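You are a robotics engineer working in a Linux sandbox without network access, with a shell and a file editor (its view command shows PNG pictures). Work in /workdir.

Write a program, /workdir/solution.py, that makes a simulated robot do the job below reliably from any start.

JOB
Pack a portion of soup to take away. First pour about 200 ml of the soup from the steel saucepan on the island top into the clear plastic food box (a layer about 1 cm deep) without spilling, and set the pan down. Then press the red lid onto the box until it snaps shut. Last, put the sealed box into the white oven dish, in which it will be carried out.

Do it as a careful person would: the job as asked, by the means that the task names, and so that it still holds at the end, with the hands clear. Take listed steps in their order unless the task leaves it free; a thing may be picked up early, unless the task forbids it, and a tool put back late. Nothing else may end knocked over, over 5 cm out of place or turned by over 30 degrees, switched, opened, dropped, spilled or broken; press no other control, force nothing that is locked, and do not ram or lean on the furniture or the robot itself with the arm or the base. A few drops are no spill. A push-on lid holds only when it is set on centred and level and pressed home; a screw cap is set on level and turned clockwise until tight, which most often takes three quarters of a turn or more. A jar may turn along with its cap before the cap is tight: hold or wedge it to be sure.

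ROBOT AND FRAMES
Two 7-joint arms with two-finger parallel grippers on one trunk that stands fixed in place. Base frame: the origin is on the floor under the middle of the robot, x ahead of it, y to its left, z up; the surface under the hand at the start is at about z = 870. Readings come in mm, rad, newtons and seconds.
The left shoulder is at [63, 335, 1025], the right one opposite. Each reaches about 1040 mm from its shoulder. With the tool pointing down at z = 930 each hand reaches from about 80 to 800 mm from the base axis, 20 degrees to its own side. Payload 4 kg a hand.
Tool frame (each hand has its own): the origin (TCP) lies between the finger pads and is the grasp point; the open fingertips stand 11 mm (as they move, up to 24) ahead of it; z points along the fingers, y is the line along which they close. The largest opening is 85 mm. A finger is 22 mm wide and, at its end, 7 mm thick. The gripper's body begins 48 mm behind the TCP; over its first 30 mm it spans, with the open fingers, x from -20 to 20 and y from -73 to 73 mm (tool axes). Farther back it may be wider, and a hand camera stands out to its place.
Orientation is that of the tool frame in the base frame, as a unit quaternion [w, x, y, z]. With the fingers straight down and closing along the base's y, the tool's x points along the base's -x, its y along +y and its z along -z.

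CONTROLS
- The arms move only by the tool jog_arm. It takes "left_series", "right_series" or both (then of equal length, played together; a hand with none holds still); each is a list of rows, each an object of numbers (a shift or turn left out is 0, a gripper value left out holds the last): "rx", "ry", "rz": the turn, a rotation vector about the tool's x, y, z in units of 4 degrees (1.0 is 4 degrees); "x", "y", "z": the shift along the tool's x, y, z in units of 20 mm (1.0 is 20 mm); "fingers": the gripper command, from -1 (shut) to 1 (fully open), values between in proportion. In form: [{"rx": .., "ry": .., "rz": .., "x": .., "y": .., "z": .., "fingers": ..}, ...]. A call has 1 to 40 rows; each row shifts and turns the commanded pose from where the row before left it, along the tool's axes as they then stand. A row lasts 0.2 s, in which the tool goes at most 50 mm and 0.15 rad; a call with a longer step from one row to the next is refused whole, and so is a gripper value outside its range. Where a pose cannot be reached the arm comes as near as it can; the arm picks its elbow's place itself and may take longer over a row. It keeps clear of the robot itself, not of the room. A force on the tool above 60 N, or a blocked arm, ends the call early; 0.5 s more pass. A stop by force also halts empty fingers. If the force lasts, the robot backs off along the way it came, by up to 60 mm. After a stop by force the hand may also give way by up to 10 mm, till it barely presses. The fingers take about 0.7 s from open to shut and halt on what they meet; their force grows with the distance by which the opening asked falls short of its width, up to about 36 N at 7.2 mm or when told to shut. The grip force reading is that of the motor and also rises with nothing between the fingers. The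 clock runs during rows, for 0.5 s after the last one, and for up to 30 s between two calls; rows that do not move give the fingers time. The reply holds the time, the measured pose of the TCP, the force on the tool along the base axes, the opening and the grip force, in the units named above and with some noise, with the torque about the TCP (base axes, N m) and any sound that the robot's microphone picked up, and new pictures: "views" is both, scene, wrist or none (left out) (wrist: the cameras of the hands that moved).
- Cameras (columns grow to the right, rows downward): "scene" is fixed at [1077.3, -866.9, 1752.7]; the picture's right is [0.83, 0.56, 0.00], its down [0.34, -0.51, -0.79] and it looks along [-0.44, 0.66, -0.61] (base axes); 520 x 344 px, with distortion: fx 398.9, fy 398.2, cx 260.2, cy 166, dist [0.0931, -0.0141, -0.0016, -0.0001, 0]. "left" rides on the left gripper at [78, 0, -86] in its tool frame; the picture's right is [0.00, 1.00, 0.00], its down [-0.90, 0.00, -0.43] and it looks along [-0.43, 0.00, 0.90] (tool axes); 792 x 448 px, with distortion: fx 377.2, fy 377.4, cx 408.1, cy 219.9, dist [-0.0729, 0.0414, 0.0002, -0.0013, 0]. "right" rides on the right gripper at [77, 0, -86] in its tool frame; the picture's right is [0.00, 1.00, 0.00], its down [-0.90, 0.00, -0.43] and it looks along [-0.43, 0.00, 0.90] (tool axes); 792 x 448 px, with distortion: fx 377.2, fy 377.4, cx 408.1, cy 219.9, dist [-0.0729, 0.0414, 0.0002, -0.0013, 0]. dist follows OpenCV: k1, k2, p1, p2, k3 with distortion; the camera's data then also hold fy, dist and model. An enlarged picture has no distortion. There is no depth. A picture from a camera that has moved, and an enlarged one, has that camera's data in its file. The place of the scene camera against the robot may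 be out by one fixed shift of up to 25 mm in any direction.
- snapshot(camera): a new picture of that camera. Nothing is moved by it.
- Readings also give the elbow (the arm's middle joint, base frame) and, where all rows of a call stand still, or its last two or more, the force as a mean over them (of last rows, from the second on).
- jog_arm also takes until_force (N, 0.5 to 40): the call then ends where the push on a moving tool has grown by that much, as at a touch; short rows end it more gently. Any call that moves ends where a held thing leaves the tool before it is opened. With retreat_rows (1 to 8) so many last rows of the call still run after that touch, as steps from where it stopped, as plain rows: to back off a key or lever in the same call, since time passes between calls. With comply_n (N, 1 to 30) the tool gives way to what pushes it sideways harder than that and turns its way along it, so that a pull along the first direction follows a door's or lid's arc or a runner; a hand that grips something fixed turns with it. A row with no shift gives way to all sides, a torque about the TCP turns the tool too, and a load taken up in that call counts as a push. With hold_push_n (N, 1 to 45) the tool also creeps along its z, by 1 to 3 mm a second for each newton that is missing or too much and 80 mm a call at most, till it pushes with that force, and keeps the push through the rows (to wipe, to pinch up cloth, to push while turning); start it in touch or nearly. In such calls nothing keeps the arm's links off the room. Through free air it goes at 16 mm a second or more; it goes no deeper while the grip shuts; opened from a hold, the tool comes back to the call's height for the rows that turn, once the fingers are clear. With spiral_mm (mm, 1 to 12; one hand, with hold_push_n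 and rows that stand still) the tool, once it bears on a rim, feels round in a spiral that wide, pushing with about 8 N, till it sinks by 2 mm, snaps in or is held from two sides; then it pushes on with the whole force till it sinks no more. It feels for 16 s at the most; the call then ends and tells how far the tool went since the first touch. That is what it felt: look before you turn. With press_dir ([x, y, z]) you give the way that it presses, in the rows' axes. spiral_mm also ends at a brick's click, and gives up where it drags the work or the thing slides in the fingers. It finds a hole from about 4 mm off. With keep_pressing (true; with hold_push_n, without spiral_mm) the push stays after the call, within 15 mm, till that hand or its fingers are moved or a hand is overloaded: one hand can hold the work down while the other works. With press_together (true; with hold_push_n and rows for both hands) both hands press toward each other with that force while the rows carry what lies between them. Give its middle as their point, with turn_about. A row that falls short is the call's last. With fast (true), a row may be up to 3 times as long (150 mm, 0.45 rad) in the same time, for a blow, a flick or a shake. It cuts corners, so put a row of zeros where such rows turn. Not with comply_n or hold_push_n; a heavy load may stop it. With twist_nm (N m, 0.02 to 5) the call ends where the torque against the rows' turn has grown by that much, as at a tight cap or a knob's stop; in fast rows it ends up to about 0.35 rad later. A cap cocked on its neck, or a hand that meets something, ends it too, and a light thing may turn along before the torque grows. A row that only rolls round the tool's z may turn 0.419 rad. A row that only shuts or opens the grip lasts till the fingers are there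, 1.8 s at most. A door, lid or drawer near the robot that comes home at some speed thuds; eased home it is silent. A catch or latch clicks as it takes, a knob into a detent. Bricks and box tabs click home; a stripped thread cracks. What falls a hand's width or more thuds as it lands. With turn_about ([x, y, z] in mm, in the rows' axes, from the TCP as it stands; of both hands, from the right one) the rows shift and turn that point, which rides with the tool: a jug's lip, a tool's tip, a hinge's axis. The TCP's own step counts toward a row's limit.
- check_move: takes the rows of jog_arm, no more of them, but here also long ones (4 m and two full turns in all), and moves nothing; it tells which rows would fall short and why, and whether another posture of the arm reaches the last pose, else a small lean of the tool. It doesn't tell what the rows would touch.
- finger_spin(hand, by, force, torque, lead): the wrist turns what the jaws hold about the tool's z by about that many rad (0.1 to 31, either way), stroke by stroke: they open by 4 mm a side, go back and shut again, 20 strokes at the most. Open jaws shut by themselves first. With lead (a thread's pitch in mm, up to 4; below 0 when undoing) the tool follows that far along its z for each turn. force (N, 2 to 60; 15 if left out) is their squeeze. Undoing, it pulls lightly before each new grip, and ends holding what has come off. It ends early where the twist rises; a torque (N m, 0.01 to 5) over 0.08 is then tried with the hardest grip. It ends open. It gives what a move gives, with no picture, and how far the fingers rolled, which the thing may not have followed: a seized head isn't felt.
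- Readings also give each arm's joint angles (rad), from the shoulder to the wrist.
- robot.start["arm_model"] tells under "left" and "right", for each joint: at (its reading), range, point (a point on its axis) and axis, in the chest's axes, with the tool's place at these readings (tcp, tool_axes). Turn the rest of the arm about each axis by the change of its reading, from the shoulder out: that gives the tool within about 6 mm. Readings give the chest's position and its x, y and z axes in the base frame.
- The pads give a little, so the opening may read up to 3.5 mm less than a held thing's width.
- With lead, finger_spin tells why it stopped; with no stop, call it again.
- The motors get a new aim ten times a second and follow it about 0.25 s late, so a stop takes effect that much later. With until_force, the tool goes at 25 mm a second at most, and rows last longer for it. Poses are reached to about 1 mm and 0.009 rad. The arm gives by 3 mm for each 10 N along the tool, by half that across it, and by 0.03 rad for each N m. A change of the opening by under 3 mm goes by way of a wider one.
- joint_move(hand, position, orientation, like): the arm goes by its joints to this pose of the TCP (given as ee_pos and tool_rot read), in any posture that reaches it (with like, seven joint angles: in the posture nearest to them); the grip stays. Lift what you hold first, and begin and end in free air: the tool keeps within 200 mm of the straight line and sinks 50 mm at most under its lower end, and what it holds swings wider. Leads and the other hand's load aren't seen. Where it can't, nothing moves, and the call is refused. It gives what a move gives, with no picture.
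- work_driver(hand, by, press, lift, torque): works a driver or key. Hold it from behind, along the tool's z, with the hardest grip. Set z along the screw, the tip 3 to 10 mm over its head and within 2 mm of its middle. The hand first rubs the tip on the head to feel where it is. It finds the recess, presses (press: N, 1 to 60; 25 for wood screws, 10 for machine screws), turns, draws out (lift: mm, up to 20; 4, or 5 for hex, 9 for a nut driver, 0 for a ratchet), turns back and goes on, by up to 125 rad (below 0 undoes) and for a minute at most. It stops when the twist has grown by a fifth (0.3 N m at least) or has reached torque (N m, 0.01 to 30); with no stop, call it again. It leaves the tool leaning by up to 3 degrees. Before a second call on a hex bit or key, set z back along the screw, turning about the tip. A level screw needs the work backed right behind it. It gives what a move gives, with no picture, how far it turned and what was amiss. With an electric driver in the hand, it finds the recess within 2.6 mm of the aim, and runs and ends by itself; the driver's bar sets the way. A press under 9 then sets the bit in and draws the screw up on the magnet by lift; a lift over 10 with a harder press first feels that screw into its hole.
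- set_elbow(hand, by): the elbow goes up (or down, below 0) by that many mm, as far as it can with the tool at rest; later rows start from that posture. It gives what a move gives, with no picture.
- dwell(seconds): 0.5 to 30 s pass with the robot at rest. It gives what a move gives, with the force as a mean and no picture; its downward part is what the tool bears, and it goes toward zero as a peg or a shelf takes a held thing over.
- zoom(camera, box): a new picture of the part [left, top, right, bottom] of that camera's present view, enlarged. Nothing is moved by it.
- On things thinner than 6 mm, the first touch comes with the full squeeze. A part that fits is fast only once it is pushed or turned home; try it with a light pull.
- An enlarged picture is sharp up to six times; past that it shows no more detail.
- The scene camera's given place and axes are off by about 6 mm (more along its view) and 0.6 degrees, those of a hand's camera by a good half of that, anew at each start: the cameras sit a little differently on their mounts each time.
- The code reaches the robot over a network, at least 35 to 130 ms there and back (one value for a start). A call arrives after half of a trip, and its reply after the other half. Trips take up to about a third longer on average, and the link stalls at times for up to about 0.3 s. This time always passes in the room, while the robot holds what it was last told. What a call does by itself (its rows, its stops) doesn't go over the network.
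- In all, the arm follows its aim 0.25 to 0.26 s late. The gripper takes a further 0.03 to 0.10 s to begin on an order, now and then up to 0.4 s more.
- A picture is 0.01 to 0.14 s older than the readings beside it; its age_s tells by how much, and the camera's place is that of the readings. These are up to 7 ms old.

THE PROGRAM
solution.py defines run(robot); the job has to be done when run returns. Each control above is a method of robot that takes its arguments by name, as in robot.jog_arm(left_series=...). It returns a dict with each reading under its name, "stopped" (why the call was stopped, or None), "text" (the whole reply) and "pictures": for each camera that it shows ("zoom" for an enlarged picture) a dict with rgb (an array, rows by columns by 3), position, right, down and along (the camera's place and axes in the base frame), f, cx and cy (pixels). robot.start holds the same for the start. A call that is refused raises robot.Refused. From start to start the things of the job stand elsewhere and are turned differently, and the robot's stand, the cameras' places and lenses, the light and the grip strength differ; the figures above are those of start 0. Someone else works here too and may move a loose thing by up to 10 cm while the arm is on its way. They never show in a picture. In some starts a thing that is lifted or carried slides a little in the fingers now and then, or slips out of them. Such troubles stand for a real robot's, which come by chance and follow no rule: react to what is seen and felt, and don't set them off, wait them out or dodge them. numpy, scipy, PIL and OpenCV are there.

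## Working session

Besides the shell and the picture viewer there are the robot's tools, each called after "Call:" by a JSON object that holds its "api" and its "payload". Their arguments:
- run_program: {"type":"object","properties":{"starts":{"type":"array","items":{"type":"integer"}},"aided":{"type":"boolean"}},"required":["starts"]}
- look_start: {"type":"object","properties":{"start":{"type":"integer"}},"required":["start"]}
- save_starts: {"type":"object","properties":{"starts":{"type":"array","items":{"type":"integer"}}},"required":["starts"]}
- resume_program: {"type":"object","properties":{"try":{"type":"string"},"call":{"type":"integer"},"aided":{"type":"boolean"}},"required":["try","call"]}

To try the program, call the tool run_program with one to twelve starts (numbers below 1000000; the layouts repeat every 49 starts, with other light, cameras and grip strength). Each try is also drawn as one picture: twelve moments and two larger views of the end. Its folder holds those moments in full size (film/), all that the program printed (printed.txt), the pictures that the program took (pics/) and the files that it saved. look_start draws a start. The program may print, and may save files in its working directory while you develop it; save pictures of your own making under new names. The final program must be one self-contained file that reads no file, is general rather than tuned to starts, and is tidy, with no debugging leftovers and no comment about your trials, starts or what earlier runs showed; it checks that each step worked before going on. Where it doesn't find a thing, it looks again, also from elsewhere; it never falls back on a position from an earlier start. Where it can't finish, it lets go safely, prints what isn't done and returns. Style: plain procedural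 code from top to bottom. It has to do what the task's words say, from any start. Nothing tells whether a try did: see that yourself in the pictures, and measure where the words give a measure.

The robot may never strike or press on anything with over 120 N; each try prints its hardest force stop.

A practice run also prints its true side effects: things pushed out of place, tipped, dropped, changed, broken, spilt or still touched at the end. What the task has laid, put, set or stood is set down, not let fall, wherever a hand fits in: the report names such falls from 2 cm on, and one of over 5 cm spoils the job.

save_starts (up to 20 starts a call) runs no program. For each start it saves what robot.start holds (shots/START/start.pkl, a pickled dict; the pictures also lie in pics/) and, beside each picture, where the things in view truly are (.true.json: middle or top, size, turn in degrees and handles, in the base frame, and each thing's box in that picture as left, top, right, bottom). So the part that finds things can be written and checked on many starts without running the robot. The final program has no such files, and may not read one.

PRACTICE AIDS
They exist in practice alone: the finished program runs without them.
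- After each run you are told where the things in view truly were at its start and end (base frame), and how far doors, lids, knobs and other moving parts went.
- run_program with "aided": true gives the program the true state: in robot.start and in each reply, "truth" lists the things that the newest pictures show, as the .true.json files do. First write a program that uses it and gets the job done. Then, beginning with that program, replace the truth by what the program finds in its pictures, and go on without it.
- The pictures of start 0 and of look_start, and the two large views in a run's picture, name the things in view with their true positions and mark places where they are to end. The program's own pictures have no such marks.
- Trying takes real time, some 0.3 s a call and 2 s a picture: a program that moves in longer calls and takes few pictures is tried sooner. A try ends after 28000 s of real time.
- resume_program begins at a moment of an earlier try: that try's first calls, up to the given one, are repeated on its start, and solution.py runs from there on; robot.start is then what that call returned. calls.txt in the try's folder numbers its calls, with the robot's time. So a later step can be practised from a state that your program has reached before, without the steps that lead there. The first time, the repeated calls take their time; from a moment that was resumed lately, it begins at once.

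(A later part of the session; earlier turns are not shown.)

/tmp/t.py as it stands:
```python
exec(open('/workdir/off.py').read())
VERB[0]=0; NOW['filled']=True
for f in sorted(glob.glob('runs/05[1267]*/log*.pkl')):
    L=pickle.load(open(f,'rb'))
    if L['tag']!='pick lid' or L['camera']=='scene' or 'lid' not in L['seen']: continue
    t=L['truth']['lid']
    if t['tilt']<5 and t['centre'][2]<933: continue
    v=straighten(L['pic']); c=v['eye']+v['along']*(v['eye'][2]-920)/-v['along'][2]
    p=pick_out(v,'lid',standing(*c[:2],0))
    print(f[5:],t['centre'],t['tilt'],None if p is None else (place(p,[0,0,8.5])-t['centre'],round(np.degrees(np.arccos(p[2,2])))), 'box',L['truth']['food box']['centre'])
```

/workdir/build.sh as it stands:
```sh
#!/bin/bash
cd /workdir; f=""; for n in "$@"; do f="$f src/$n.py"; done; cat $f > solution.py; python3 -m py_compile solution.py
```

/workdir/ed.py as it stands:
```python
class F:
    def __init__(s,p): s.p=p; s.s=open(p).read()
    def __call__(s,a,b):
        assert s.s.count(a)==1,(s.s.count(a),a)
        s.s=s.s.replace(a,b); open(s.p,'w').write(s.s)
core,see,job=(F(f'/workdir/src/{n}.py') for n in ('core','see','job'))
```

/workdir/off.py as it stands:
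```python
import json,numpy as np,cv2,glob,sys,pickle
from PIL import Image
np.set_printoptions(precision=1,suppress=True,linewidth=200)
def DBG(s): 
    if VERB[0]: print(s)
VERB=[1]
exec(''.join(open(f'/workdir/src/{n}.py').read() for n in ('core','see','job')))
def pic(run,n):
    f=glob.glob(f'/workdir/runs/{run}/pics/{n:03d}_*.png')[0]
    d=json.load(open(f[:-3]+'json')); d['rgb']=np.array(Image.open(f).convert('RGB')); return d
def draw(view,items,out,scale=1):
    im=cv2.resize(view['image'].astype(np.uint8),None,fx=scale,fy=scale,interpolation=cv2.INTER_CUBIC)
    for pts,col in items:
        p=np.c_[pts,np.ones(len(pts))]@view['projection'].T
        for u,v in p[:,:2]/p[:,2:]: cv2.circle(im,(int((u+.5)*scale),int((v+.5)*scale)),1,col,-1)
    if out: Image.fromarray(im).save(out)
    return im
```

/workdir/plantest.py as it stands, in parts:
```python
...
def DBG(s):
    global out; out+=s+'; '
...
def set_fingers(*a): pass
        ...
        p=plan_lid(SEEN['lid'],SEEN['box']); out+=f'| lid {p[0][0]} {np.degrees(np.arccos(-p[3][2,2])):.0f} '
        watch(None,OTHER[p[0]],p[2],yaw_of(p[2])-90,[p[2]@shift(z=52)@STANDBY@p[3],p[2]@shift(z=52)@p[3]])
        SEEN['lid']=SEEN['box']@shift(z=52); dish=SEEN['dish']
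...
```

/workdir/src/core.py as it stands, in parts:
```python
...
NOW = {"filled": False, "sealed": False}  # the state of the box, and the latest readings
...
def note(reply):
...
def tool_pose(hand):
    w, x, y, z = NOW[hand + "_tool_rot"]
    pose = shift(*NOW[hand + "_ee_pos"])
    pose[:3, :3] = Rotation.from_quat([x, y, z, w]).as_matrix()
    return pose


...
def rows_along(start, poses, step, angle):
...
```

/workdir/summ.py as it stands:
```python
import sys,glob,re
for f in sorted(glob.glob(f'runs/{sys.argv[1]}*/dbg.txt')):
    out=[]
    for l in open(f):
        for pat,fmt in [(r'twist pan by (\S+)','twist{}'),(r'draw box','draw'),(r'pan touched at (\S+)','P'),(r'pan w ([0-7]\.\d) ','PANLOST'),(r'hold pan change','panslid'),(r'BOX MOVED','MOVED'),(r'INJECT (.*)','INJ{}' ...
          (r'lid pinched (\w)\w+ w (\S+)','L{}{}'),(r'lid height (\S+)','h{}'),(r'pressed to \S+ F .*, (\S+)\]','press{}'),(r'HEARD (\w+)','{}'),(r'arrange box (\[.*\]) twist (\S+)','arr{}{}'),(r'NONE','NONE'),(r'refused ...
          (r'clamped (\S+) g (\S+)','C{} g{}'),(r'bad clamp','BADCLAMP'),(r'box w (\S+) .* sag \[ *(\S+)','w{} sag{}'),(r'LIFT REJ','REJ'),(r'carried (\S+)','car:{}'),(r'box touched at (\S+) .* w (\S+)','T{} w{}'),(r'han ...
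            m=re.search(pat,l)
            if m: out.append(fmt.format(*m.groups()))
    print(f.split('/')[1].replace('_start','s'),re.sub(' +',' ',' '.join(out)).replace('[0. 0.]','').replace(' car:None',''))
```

```bash
cd /workdir; python3 - <<'EOF'
from ed import *
see('''TABLE + 35 - lid[2, 3])''','''TABLE + (80 if NOW["sealed"] else 35) - lid[2, 3])''')
EOF
sed -i 's/p\[2\]@shift(z=52)@STANDBY@p\[3\]/standby(p[2]@shift(z=52))@p[3]/' plantest.py
sed -i "s/if t\['tilt'\]<5 and t\['centre'\]\[2\]<933: continue/if t['tilt']<5: continue\n    NOW['sealed']=L['now'].get('sealed',L['now']['time']>400)/" /tmp/t.py
cat > src/inj2.py <<'EOF'
def _inject():
    global move,pack_box
    m0=move; drops=[]
    def move(robot,hand,poses,step=35.0,angle=6.0,**k):
        if len(poses)==7 and step==20 and angle==5 and len(drops)<4:
            r=np.random.default_rng(int(abs(robot.start['left_ee_pos'][0])*10+abs(robot.start['right_ee_pos'][1])*1000)+len(drops)); drops.append(1)
            rows=rows_along(tool_pose(hand),poses,step,angle); n=len(rows); rows+=[{} for _ in range(10)]
            i=int(r.uniform(0.3,1.15)*n); rows[i]['fingers']=-0.45; rows[min(i+5,len(rows)-3)]['fingers']=-1
            DBG(f"INJECT {i}/{n}"); note(robot.jog_arm(**{hand+'_series':rows[:40]})); set_fingers(robot,hand,0); return False
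        return m0(robot,hand,poses,step,angle,**k)
    def pack_box(robot): pass
_inject()
EOF
sed -i "s/(r'INJECT (.\*)','INJ{}')/(r'INJECT (.*)','INJ{}'),(r'pinch at (\\\\S+)','p{}')/" summ.py
export MALLOC_TRIM_THRESHOLD_=1000000000 MALLOC_MMAP_THRESHOLD_=1000000000 OMP_NUM_THREADS=1 OPENBLAS_NUM_THREADS=1; python3 /tmp/t.py; ./build.sh core see job aid; (timeout 400 python3 plantest.py a | tail -52 | cut -c1-150); ./build.sh core see job aid inj2
```

```text
051_start22/log034.pkl [849.0, 283.0, 961.0] 28 (array([-2.4,  2.4,  0.3]), 28) box [843.0, 295.0, 935.0]
051_start22/log036.pkl [849.0, 283.0, 961.0] 28 (array([-2.8,  2. ,  0.7]), 28) box [843.0, 295.0, 935.0]
051_start30/log021.pkl [486.0, 22.0, 938.0] 6 (array([ 2.9,  2.5, -7.4]), 4) box [485.0, 31.0, 900.0]
051_start30/log022.pkl [486.0, 22.0, 938.0] 6 (array([ 2.1,  2.6, -5.6]), 6) box [485.0, 31.0, 900.0]
052_start22/log041.pkl [885.0, 235.0, 934.0] 37 None box [818.0, 283.0, 937.0]
052_start22/log044.pkl [885.0, 235.0, 934.0] 37 None box [818.0, 283.0, 937.0]
052_start22/log048.pkl [885.0, 235.0, 934.0] 37 None box [818.0, 283.0, 937.0]
052_start22/log050.pkl [885.0, 235.0, 934.0] 37 None box [818.0, 283.0, 937.0]
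052_start34/log027.pkl [476.0, 21.0, 942.0] 9 None box [456.0, 20.0, 900.0]
052_start34/log029.pkl [476.0, 21.0, 942.0] 9 (array([-6.3,  3.7, -7.1]), 7) box [456.0, 20.0, 900.0]
057_start157/log024.pkl [464.0, 100.0, 934.0] 8 (array([ 5.2, -1.2, -0.3]), 7) box [499.0, 44.0, 900.0]
057_start157/log025.pkl [464.0, 100.0, 934.0] 8 (array([ 3.7, -3.5, -0.5]), 7) box [499.0, 44.0, 900.0]
057_start157/log028.pkl [398.0, 132.0, 909.0] 24 (array([ 2.1, -2.1,  2.6]), 25) box [504.0, 40.0, 900.0]
057_start157/log029.pkl [398.0, 132.0, 909.0] 24 (array([ 2. , -1.6,  0.9]), 26) box [504.0, 40.0, 900.0]
057_start162/log018.pkl [423.0, -83.0, 938.0] 6 (array([ 1.1, -2.9, -5.5]), 5) box [430.0, -104.0, 900.0]
057_start162/log019.pkl [423.0, -83.0, 938.0] 6 (array([-1.5,  0.6, -3.8]), 5) box [430.0, -104.0, 900.0]
057_start162/log023.pkl [423.0, -64.0, 937.0] 7 (array([-0.8,  0.9, -2.1]), 6) box [430.0, -104.0, 900.0]
057_start176/log025.pkl [494.0, -112.0, 937.0] 7 (array([ 3. ,  1.6, -2.3]), 4) box [501.0, -79.0, 900.0]
057_start176/log026.pkl [494.0, -112.0, 937.0] 7 (array([ 2.2,  0.8, -1.4]), 5) box [501.0, -79.0, 900.0]
0 pour r yaw 46 +60 > 106 (bearing 92 375) | lid l 0 right az -100 (45, 460) cost 0.32; arrange box [0. 0.] twist 75; l; | pack l -103>-39 A (2)
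1 twist pan by -40; r; pour r yaw 75 +10 > 95 (bearing 111 324) | lid r 0 left az -75 (45, 460) cost 0.24; arrange box [0. 0.] twist 75; l; | pack l -
2 pour r yaw -2 +60 > 58 (bearing 106 471) | lid r 0 left az 0 (45, 460) cost 0.00; arrange box [0. 0.] twist 30; l; | pack r 126>79 A (2)
3 pour r yaw -90 +60 > -30 (bearing 86 410) | lid l 0 right az -100 (45, 460) cost 0.32; arrange box [0. 0.] twist 75; r; | pack l -86>-18 B (1)
4 pour r yaw -86 +0 > -86 (bearing 142 339) | lid r 0 left az -75 (45, 460) cost 0.24; arrange box [0. 0.] twist -60; l; | pack r 110>65 B (2)
5 twist pan by -40; r; pour r yaw 74 +20 > 114 (bearing 100 265) | lid l 0 right az -100 (45, 460) cost 0.32; arrange box [0. 0.] twist -75; r; | pack
6 twist pan by -120; r; pour r yaw 86 +40 > 126 (bearing 83 513) | lid l 0 right az 25 (45, 460) cost 0.04; arrange box [0. 0.] twist 15; r; | pack l 
7 twist pan by -120; r; pour r yaw 67 +30 > 127 (bearing 99 605) | lid l 0 right az 100 (45, 460) cost 0.28; arrange box [0. 0.] twist -75; l; | pack 
8 pour r yaw -18 +70 > 122 (bearing 124 399) | lid r 0 left az 25 (45, 460) cost 0.04; | pack l -129>-15 A (1)
9 pour r yaw 44 +0 > 104 (bearing 106 366) | lid r 0 left az 50 (45, 460) cost 0.12; arrange box [0. 0.] twist 30; r; | pack l -115>-77 B (2)
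10 twist pan by -20; r; pour r yaw 106 +20 > 126 (bearing 88 378) | lid l 0 right az -75 (45, 460) cost 0.24; arrange box [0. 0.] twist -75; l; | pack
11 twist pan by -60; r; pour r yaw 58 +20 > 98 (bearing 91 305) | lid r 0 left az -75 (45, 460) cost 0.24; arrange box [0. 0.] twist -75; l; | pack l 
12 draw box [-60.6 -35. ]; l; pour r yaw 71 +30 > 131 (bearing 103 356) | lid l 0 right az 50 (45, 460) cost 0.12; arrange box [0. 0.] twist 60; r; | 
13 pour r yaw -85 +0 > -45 (bearing 97 411) | lid l 0 right az 100 (45, 460) cost 0.28; arrange box [0. 0.] twist 75; l; | pack l -116>-1 B (2)
14 twist pan by -40; r; pour r yaw 104 +0 > 104 (bearing 67 320) | lid l 0 right az -75 (45, 460) cost 0.24; arrange box [0. 0.] twist -60; l; | pack 
15 pour r yaw 82 +20 > 102 (bearing 97 368) | lid r 0 left az 50 (45, 460) cost 0.12; arrange box [0. 0.] twist 45; r; | pack l -112>-31 B (2)
16 pour l yaw 24 +30 > 84 (bearing 165 353) | lid l 0 right az 50 (45, 460) cost 0.12; arrange box [0. 0.] twist 75; l; | pack l -67>22 B (2)
17 pour r yaw 97 +20 > 117 (bearing 92 321) | lid l 0 right az -25 (45, 460) cost 0.08; | pack l -83>-5 B (1)
18 pour r yaw -34 +60 > 86 (bearing 112 608) | lid l 0 right az 100 (45, 460) cost 0.28; arrange box [0. 0.] twist -60; l; | pack r 117>53 A (2)
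19 pour r yaw 83 +40 > 123 (bearing 93 249) | lid l 0 right az 0 (45, 460) cost 0.00; | pack l -105>14 A (1)
20 pour r yaw 47 +0 > 107 (bearing 111 394) | lid l 0 right az -50 (45, 460) cost 0.16; arrange box [0. 0.] twist -75; l; | pack l -108>5 B (2)
21 draw box [-120.    0.]; r; pour r yaw 26 +0 > 86 (bearing 93 403) | lid r 0 left az 0 (45, 460) cost 0.00; arrange box [0. 0.] twist -30; r; | pack
22 draw box [-120.    0.]; l; pour r yaw 25 +0 > 105 (bearing 111 426) | lid r 0 left az 75 (45, 460) cost 0.20; arrange box [0. 0.] twist 75; r; | pa
23 pour r yaw 74 +20 > 94 (bearing 90 244) | lid r 0 left az -25 (45, 460) cost 0.08; arrange box [0. 0.] twist -30; r; | pack l -90>-25 B (2)
24 pour r yaw -8 +60 > 112 (bearing 125 314) | lid r 0 left az -75 (45, 460) cost 0.24; arrange box [0. 0.] twist 75; r; | pack r 73>-8 B (1)
25 twist pan by 60; r; pour r yaw -108 +40 > -68 (bearing 80 444) | lid r 0 left az 75 (45, 460) cost 0.20; arrange box [0. 0.] twist 90; r; | pack l 
26 twist pan by -80; r; pour r yaw 95 +20 > 115 (bearing 94 280) | lid l 0 right az 0 (45, 460) cost 0.00; | pack l -111>-34 A (2)
27 twist pan by -60; r; pour r yaw 92 +40 > 132 (bearing 97 406) | lid l 0 right az 50 (45, 460) cost 0.12; arrange box [0. 0.] twist 75; l; | pack l 
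28 twist pan by 60; r; pour l yaw -89 +0 > 51 (bearing 75 350) | lid r 0 left az 75 (45, 460) cost 0.20; arrange box [0. 0.] twist 30; r; | pack l -11
29 pour r yaw -43 +0 > -43 (bearing 95 528) | lid l 0 right az -25 (45, 460) cost 0.08; | pack r 106>13 B (1)
30 twist pan by -20; r; pour r yaw 97 +20 > 117 (bearing 94 387) | lid l 0 right az 0 (45, 460) cost 0.00; | pack l -96>-26 A (2)
31 twist pan by -80; r; pour r yaw 81 +20 > 101 (bearing 82 473) | lid r 0 left az 50 (45, 460) cost 0.12; arrange box [0. 0.] twist 30; r; | pack l -
32 twist pan by -100; r; pour r yaw 83 +20 > 103 (bearing 89 287) | lid r 20 left az 75 (45, 460) cost 0.45; arrange box [0. 0.] twist 60; r; | pack l
33 draw box [-70.   0.]; l; twist pan by -80; r; pour r yaw 72 +40 > 112 (bearing 78 483) | lid r 0 left az 0 (45, 460) cost 0.00; | pack r 114>29 A (
34 draw box [-60.6 -35. ]; r; twist pan by -40; r; pour r yaw 47 +30 > 107 (bearing 98 526) | lid l 0 right az -75 (45, 460) cost 0.24; arrange box [0
35 draw box [-70.   0.]; l; pour r yaw 2 +50 > 102 (bearing 112 395) | lid r 0 left az 75 (45, 460) cost 0.20; arrange box [0. 0.] twist 75; l; | pack
36 twist pan by -60; r; pour r yaw 17 +0 > 117 (bearing 109 485) | lid r 0 left az 0 (45, 460) cost 0.00; | pack l -81>-29 A (2)
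37 twist pan by 40; r; pour r yaw -94 +60 > -34 (bearing 87 376) | lid r 0 left az 25 (45, 460) cost 0.04; | pack l -114>-57 A (2)
38 twist pan by -100; r; pour l yaw -10 +0 > 50 (bearing 73 328) | lid l 0 right az -125 (45, 460) cost 1.08; arrange box [0. 0.] twist 45; l; | pack 
39 twist pan by -100; r; pour r yaw 75 +0 > 75 (bearing 71 244) | lid r 0 left az 0 (45, 460) cost 0.00; | pack l -105>-21 B (2)
40 pour r yaw 71 +0 > 131 (bearing 116 502) | lid l 0 right az -25 (45, 460) cost 0.08; | pack r 134>15 B (1)
41 pour r yaw 62 +20 > 102 (bearing 115 324) | lid l 0 right az 0 (45, 460) cost 0.00; | pack l -95>-58 B (1)
42 pour r yaw -16 +70 > 124 (bearing 123 426) | lid l 0 right az -75 (45, 460) cost 0.24; arrange box [0. 0.] twist -75; l; | pack r 92>51 A (2)
43 twist pan by -140; r; pour r yaw 61 +30 > 121 (bearing 91 420) | lid l 0 right az 0 (45, 460) cost 0.00; | pack l -125>-63 B (2)
44 pour r yaw -101 +0 > -41 (bearing 78 457) | lid r 0 left az 75 (45, 460) cost 0.20; arrange box [0. 0.] twist -90; r; | pack r 116>78 B (2)
45 draw box [-110.  -190.5]; l; twist pan by -80; r; pour r yaw 32 +40 > 112 (bearing 109 462) | lid r 0 left az 50 (45, 460) cost 0.12; arrange box [
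46 pour r yaw 9 +40 > 89 (bearing 121 328) | lid r 0 left az 0 (45, 460) cost 0.00; arrange box [0. 0.] twist 45; r; | pack l -131>-74 B (2)
47 pour r yaw 58 +30 > 118 (bearing 114 271) | lid r 0 left az 25 (45, 460) cost 0.04; | pack l -106>-54 A (1)
48 twist pan by 120; r; pour r yaw -78 +40 > -38 (bearing 112 588) | lid l 0 right az -100 (45, 460) cost 0.32; arrange box [0. 0.] twist -60; l; | pa
```

Call:
{"api": "run_program", "payload": {"starts": [196,198,199,200,204,206,208,209,211,213], "aided": true}}

```text
start 196: the program ran to its end; ended at 589 s after 290 calls; force stops 0; side effects: none; picture: runs/058_start196/film.png
truly, at the start (base frame, mm): saucepan middle [480.0, -446.0, 919.0], turned -134.0 degrees; food box middle [522.0, -12.0, 900.0], turned -88.0 degrees; oven dish middle [909.0, 31.0, 900.0], turned -129.0 degrees; lid middle [390.0, 270.0, 883.0], turned 180.0 degrees
truly, at the end (base frame, mm): saucepan middle [568.0, -496.0, 919.0], turned -73.0 degrees; food box middle [523.0, -13.0, 900.0], turned -88.0 degrees; oven dish middle [909.0, 31.0, 900.0], turned -129.0 degrees
Poured about 206 ml of soup, by weight.
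Not done: sealing the box, putting the box into the dish (the lid did not snap shut).
cpu 31.264040314

start 198: the program ran to its end; ended at 375 s after 165 calls; force stops 0; side effects: none; picture: runs/058_start198/film.png
truly, at the start (base frame, mm): saucepan middle [397.0, -564.0, 919.0], turned 178.0 degrees; food box middle [353.0, -113.0, 900.0], turned -174.0 degrees; oven dish middle [750.0, 97.0, 900.0], turned -11.0 degrees; lid middle [340.0, 270.0, 883.0], turned 180.0 degrees
truly, at the end (base frame, mm): saucepan middle [461.0, -646.0, 919.0], turned -100.0 degrees; food box middle [366.0, -127.0, 900.0], turned -174.0 degrees; oven dish middle [750.0, 97.0, 900.0], turned -11.0 degrees
Poured about 193 ml of soup, by weight.
cpu 17.307124683999998

start 199: the program ran to its end; ended at 512 s after 254 calls; force stops 0; side effects: none; picture: runs/058_start199/film.png
truly, at the start (base frame, mm): saucepan middle [490.0, -285.0, 919.0], turned 90.0 degrees; food box middle [520.0, 41.0, 900.0], turned -71.0 degrees; oven dish middle [984.0, 112.0, 900.0], turned 162.0 degrees; lid middle [440.0, 270.0, 883.0], turned 180.0 degrees
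truly, at the end (base frame, mm): saucepan middle [425.0, -329.0, 919.0], turned 150.0 degrees; food box middle [516.0, 27.0, 900.0], turned -71.0 degrees; oven dish middle [984.0, 112.0, 900.0], turned 162.0 degrees
Poured about 196 ml of soup, by weight.
cpu 17.296284722

start 200: the program ran to its end; ended at 316 s after 129 calls; force stops 0; side effects: none; picture: runs/058_start200/film.png
truly, at the start (base frame, mm): saucepan middle [612.0, -237.0, 919.0], turned 94.0 degrees; food box middle [351.0, -111.0, 900.0], turned -100.0 degrees; oven dish middle [821.0, 216.0, 900.0], turned 65.0 degrees; lid middle [340.0, 270.0, 883.0], turned 180.0 degrees
truly, at the end (base frame, mm): saucepan middle [611.0, -239.0, 919.0], turned 95.0 degrees; food box middle [366.0, -100.0, 900.0], turned -100.0 degrees; oven dish middle [821.0, 216.0, 900.0], turned 65.0 degrees
Poured about 195 ml of soup, by weight.
cpu 11.200667201000002

start 204: the program ran to its end; ended at 385 s after 166 calls; force stops 0; side effects: none; picture: runs/058_start204/film.png
truly, at the start (base frame, mm): saucepan middle [616.0, -355.0, 919.0], turned 162.0 degrees; food box middle [474.0, -48.0, 900.0], turned 141.0 degrees; oven dish middle [977.0, 5.0, 900.0], turned -105.0 degrees; lid middle [390.0, 220.0, 883.0], turned 180.0 degrees
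truly, at the end (base frame, mm): saucepan middle [629.0, -335.0, 919.0], turned 143.0 degrees; food box middle [477.0, -66.0, 900.0], turned 141.0 degrees; oven dish middle [977.0, 5.0, 900.0], turned -105.0 degrees
Poured about 202 ml of soup, by weight.
cpu 15.323322471000001

start 206: the program ran to its end; ended at 475 s after 222 calls; force stops 0; side effects: none; picture: runs/058_start206/film.png
truly, at the start (base frame, mm): saucepan middle [532.0, -401.0, 919.0], turned -54.0 degrees; food box middle [499.0, 44.0, 900.0], turned 79.0 degrees; oven dish middle [974.0, 101.0, 900.0], turned 6.0 degrees; lid middle [440.0, 270.0, 883.0], turned 180.0 degrees
truly, at the end (base frame, mm): saucepan middle [528.0, -403.0, 919.0], turned -54.0 degrees; food box middle [484.0, 37.0, 900.0], turned 80.0 degrees; oven dish middle [974.0, 101.0, 900.0], turned 6.0 degrees
Poured about 217 ml of soup, by weight.
cpu 20.816151537

start 208: the program ran to its end; ended at 412 s after 185 calls; force stops 0; side effects: none; picture: runs/058_start208/film.png
truly, at the start (base frame, mm): saucepan middle [493.0, -374.0, 919.0], turned -109.0 degrees; food box middle [498.0, 86.0, 900.0], turned 102.0 degrees; oven dish middle [866.0, -76.0, 900.0], turned -154.0 degrees; lid middle [390.0, 320.0, 883.0], turned 180.0 degrees
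truly, at the end (base frame, mm): saucepan middle [460.0, -241.0, 919.0], turned 136.0 degrees; food box middle [489.0, 73.0, 900.0], turned 101.0 degrees; oven dish middle [866.0, -76.0, 900.0], turned -154.0 degrees
Poured about 207 ml of soup, by weight.
cpu 19.79391812

start 209: the program ran to its end; ended at 426 s after 240 calls; force stops 0; side effects: none; picture: runs/058_start209/film.png
truly, at the start (base frame, mm): saucepan middle [417.0, -298.0, 919.0], turned 95.0 degrees; food box middle [375.0, 27.0, 900.0], turned -101.0 degrees; oven dish middle [856.0, 42.0, 900.0], turned -1.0 degrees; lid middle [340.0, 270.0, 883.0], turned 180.0 degrees
truly, at the end (base frame, mm): saucepan middle [421.0, -297.0, 919.0], turned 95.0 degrees; food box middle [375.0, 26.0, 900.0], turned -101.0 degrees; oven dish middle [856.0, 42.0, 900.0], turned -1.0 degrees
Poured about 192 ml of soup, by weight.
Not done: sealing the box, putting the box into the dish (the lid did not snap shut).
cpu 30.568089976

start 211: the program ran to its end; ended at 597 s after 294 calls; force stops 0; side effects: none; picture: runs/058_start211/film.png
truly, at the start (base frame, mm): saucepan middle [463.0, -551.0, 919.0], turned -98.0 degrees; food box middle [430.0, -104.0, 900.0], turned 113.0 degrees; oven dish middle [898.0, 113.0, 900.0], turned 149.0 degrees; lid middle [390.0, 220.0, 883.0], turned 180.0 degrees
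truly, at the end (base frame, mm): saucepan middle [459.0, -555.0, 919.0], turned -99.0 degrees; food box middle [435.0, -107.0, 900.0], turned 116.0 degrees; oven dish middle [898.0, 113.0, 900.0], turned 149.0 degrees
Poured about 202 ml of soup, by weight.
Not done: sealing the box, putting the box into the dish (the lid did not snap shut).
cpu 28.550292701

start 213: the program ran to its end; ended at 301 s after 140 calls; force stops 0; side effects: none; picture: runs/058_start213/film.png
truly, at the start (base frame, mm): saucepan middle [565.0, -394.0, 919.0], turned -83.0 degrees; food box middle [546.0, 9.0, 900.0], turned 7.0 degrees; oven dish middle [832.0, 306.0, 900.0], turned 175.0 degrees; lid middle [340.0, 270.0, 883.0], turned 180.0 degrees
truly, at the end (base frame, mm): saucepan middle [590.0, -377.0, 919.0], turned -62.0 degrees; food box middle [546.0, 9.0, 900.0], turned 7.0 degrees; oven dish middle [832.0, 306.0, 900.0], turned 175.0 degrees
Poured about 183 ml of soup, by weight.
Not done: sealing the box, putting the box into the dish (the lid cannot be brought to the box).
cpu 12.337826763
```

```bash
cd /workdir; ls; for f in core see job; do cp src/$f.py src/${f}_v12.py; done; python3 summ.py 058; wc -l src/*.py
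```

```text
__pycache__
build.sh
build0.sh
calls.py
dbg.sh
depth.py
e1.py
e10.py
e11.py
e12.py
e13.py
e14.py
e2.py
e3.py
e4.py
e5.py
e6.py
e7.py
e8.py
e9.py
ed.py
ends.py
kin0.py
last.sh
lib0.py
logs.py
mont.py
off.py
pics
plantest.py
pm.py
pourlog.py
reach1.py
runs
shots
sol_v10.py
solution.py
src
start0
strip.py
summ.py
tab.py
v1.py
v10.py
v11.py
v12.py
v13.py
v14.py
v15.py
v16.py
v17.py
v18.py
v19.py
v2.py
v3.py
v4.py
v4s.py
v5.py
v6.py
v7.py
v8.py
v9.py
vdev.py
view
vt.py
058s196 P panslid P dose 2.12 panslid p-2.4 LT12.1 INJ18/29 p-2.4 p-1.5 p19.0 p18.4 p19.5 p18.7 p18.6 p20.6 p19.3 p19.5 p19.8
058s198 P dose 1.99 p-3.3 LT11.9 INJ28/29 p2.5 LT11.9 INJ9/14 p0.4 LT11.8 INJ34/39 p-0.1 p-1.0 LT12.0 INJ42/41 h53.2 snap press16.2
058s199 P dose 2.02 p-1.2 LT12.2 INJ25/23 press32.1 p2.4 press31.8 p1.1 LT11.8 INJ9/9 press31.0 p4.1 LT11.8 INJ3/8 p2.2 p4.6 LT12.0 INJ2/9 press31.6 p4.1 LT12.0 h52.4 snap press14.8
058s200 P dose 2.01 p-1.8 LT12.0 INJ27/27 p4.6 p-2.1 LT12.4 INJ43/41 h52.9 snap press15.3
058s204 P dose 2.08 p-4.1 LT12.2 INJ22/23 p2.4 LT12.0 INJ34/38 p-0.6 LT12.0 INJ4/9 p0.7 LT12.0 INJ9/9 p-0.9 LT12.0 h52.7 snap press16.5
058s206 twist-20 p-5.1 P panslid P dose 2.23 p-2.4 LT12.1 INJ18/23 p1.4 LT12.0 INJ14/38 p-4.5 LT12.0 INJ29/26 p0.6 LT12.2 INJ3/9 p2.0 p-0.9 LT11.8 h53.2 snap press13.4
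058s208 twist-120 p-4.9 P dose 2.13 p-4.6 LT11.7 INJ7/23 p-4.5 LT12.1 INJ11/17 p-4.7 LT11.8 INJ6/17 p-1.9 LT11.9 INJ14/17 p-2.7 LT12.0 h53.1 snap press13.1
058s209 P dose 1.98 p-2.3 LT12.0 INJ9/23 p34.3
058s211 P dose 2.08 p-4.0 LT12.0 INJ11/23 p-6.6 p-3.9 LT11.7 INJ15/17 press37.0 p8.6 LT12.0 INJ4/9 p7.0 p4.4 p3.3 p-3.6 p-3.7 p6.2 LT12.0 INJ6/15 press41.8 p1.6 press37.4 p2.6
058s213 P dose 1.89 p-2.2 LT11.8 INJ23/23 NONE p2.0 LT11.7 INJ9/11 p11.7 p-3.4 LT12.0 INJ37/41
    59 src/aid.py
    54 src/aid0.py
   280 src/core.py
   274 src/core_v10.py
   274 src/core_v11.py
   280 src/core_v12.py
   264 src/core_v3.py
   274 src/core_v8.py
   274 src/core_v9.py
    13 src/inj.py
    12 src/inj2.py
   694 src/job.py
   399 src/job_v1.py
   677 src/job_v10.py
   685 src/job_v11.py
   694 src/job_v12.py
   584 src/job_v2.py
   627 src/job_v3.py
   645 src/job_v4.py
   655 src/job_v5.py
   664 src/job_v6.py
   669 src/job_v7.py
   672 src/job_v8.py
   672 src/job_v9.py
   269 src/see.py
    20 src/see0.py
   151 src/see_v1.py
   269 src/see_v10.py
   269 src/see_v11.py
   269 src/see_v12.py
   228 src/see_v3.py
   237 src/see_v4.py
   237 src/see_v5.py
   237 src/see_v6.py
   269 src/see_v8.py
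   269 src/see_v9.py
    15 src/t1.py
    31 src/x1.py
    21 src/x2.py
    25 src/x3.py
    32 src/x4.py
    57 src/x5.py
    23 src/x6.py
 13323 total
```

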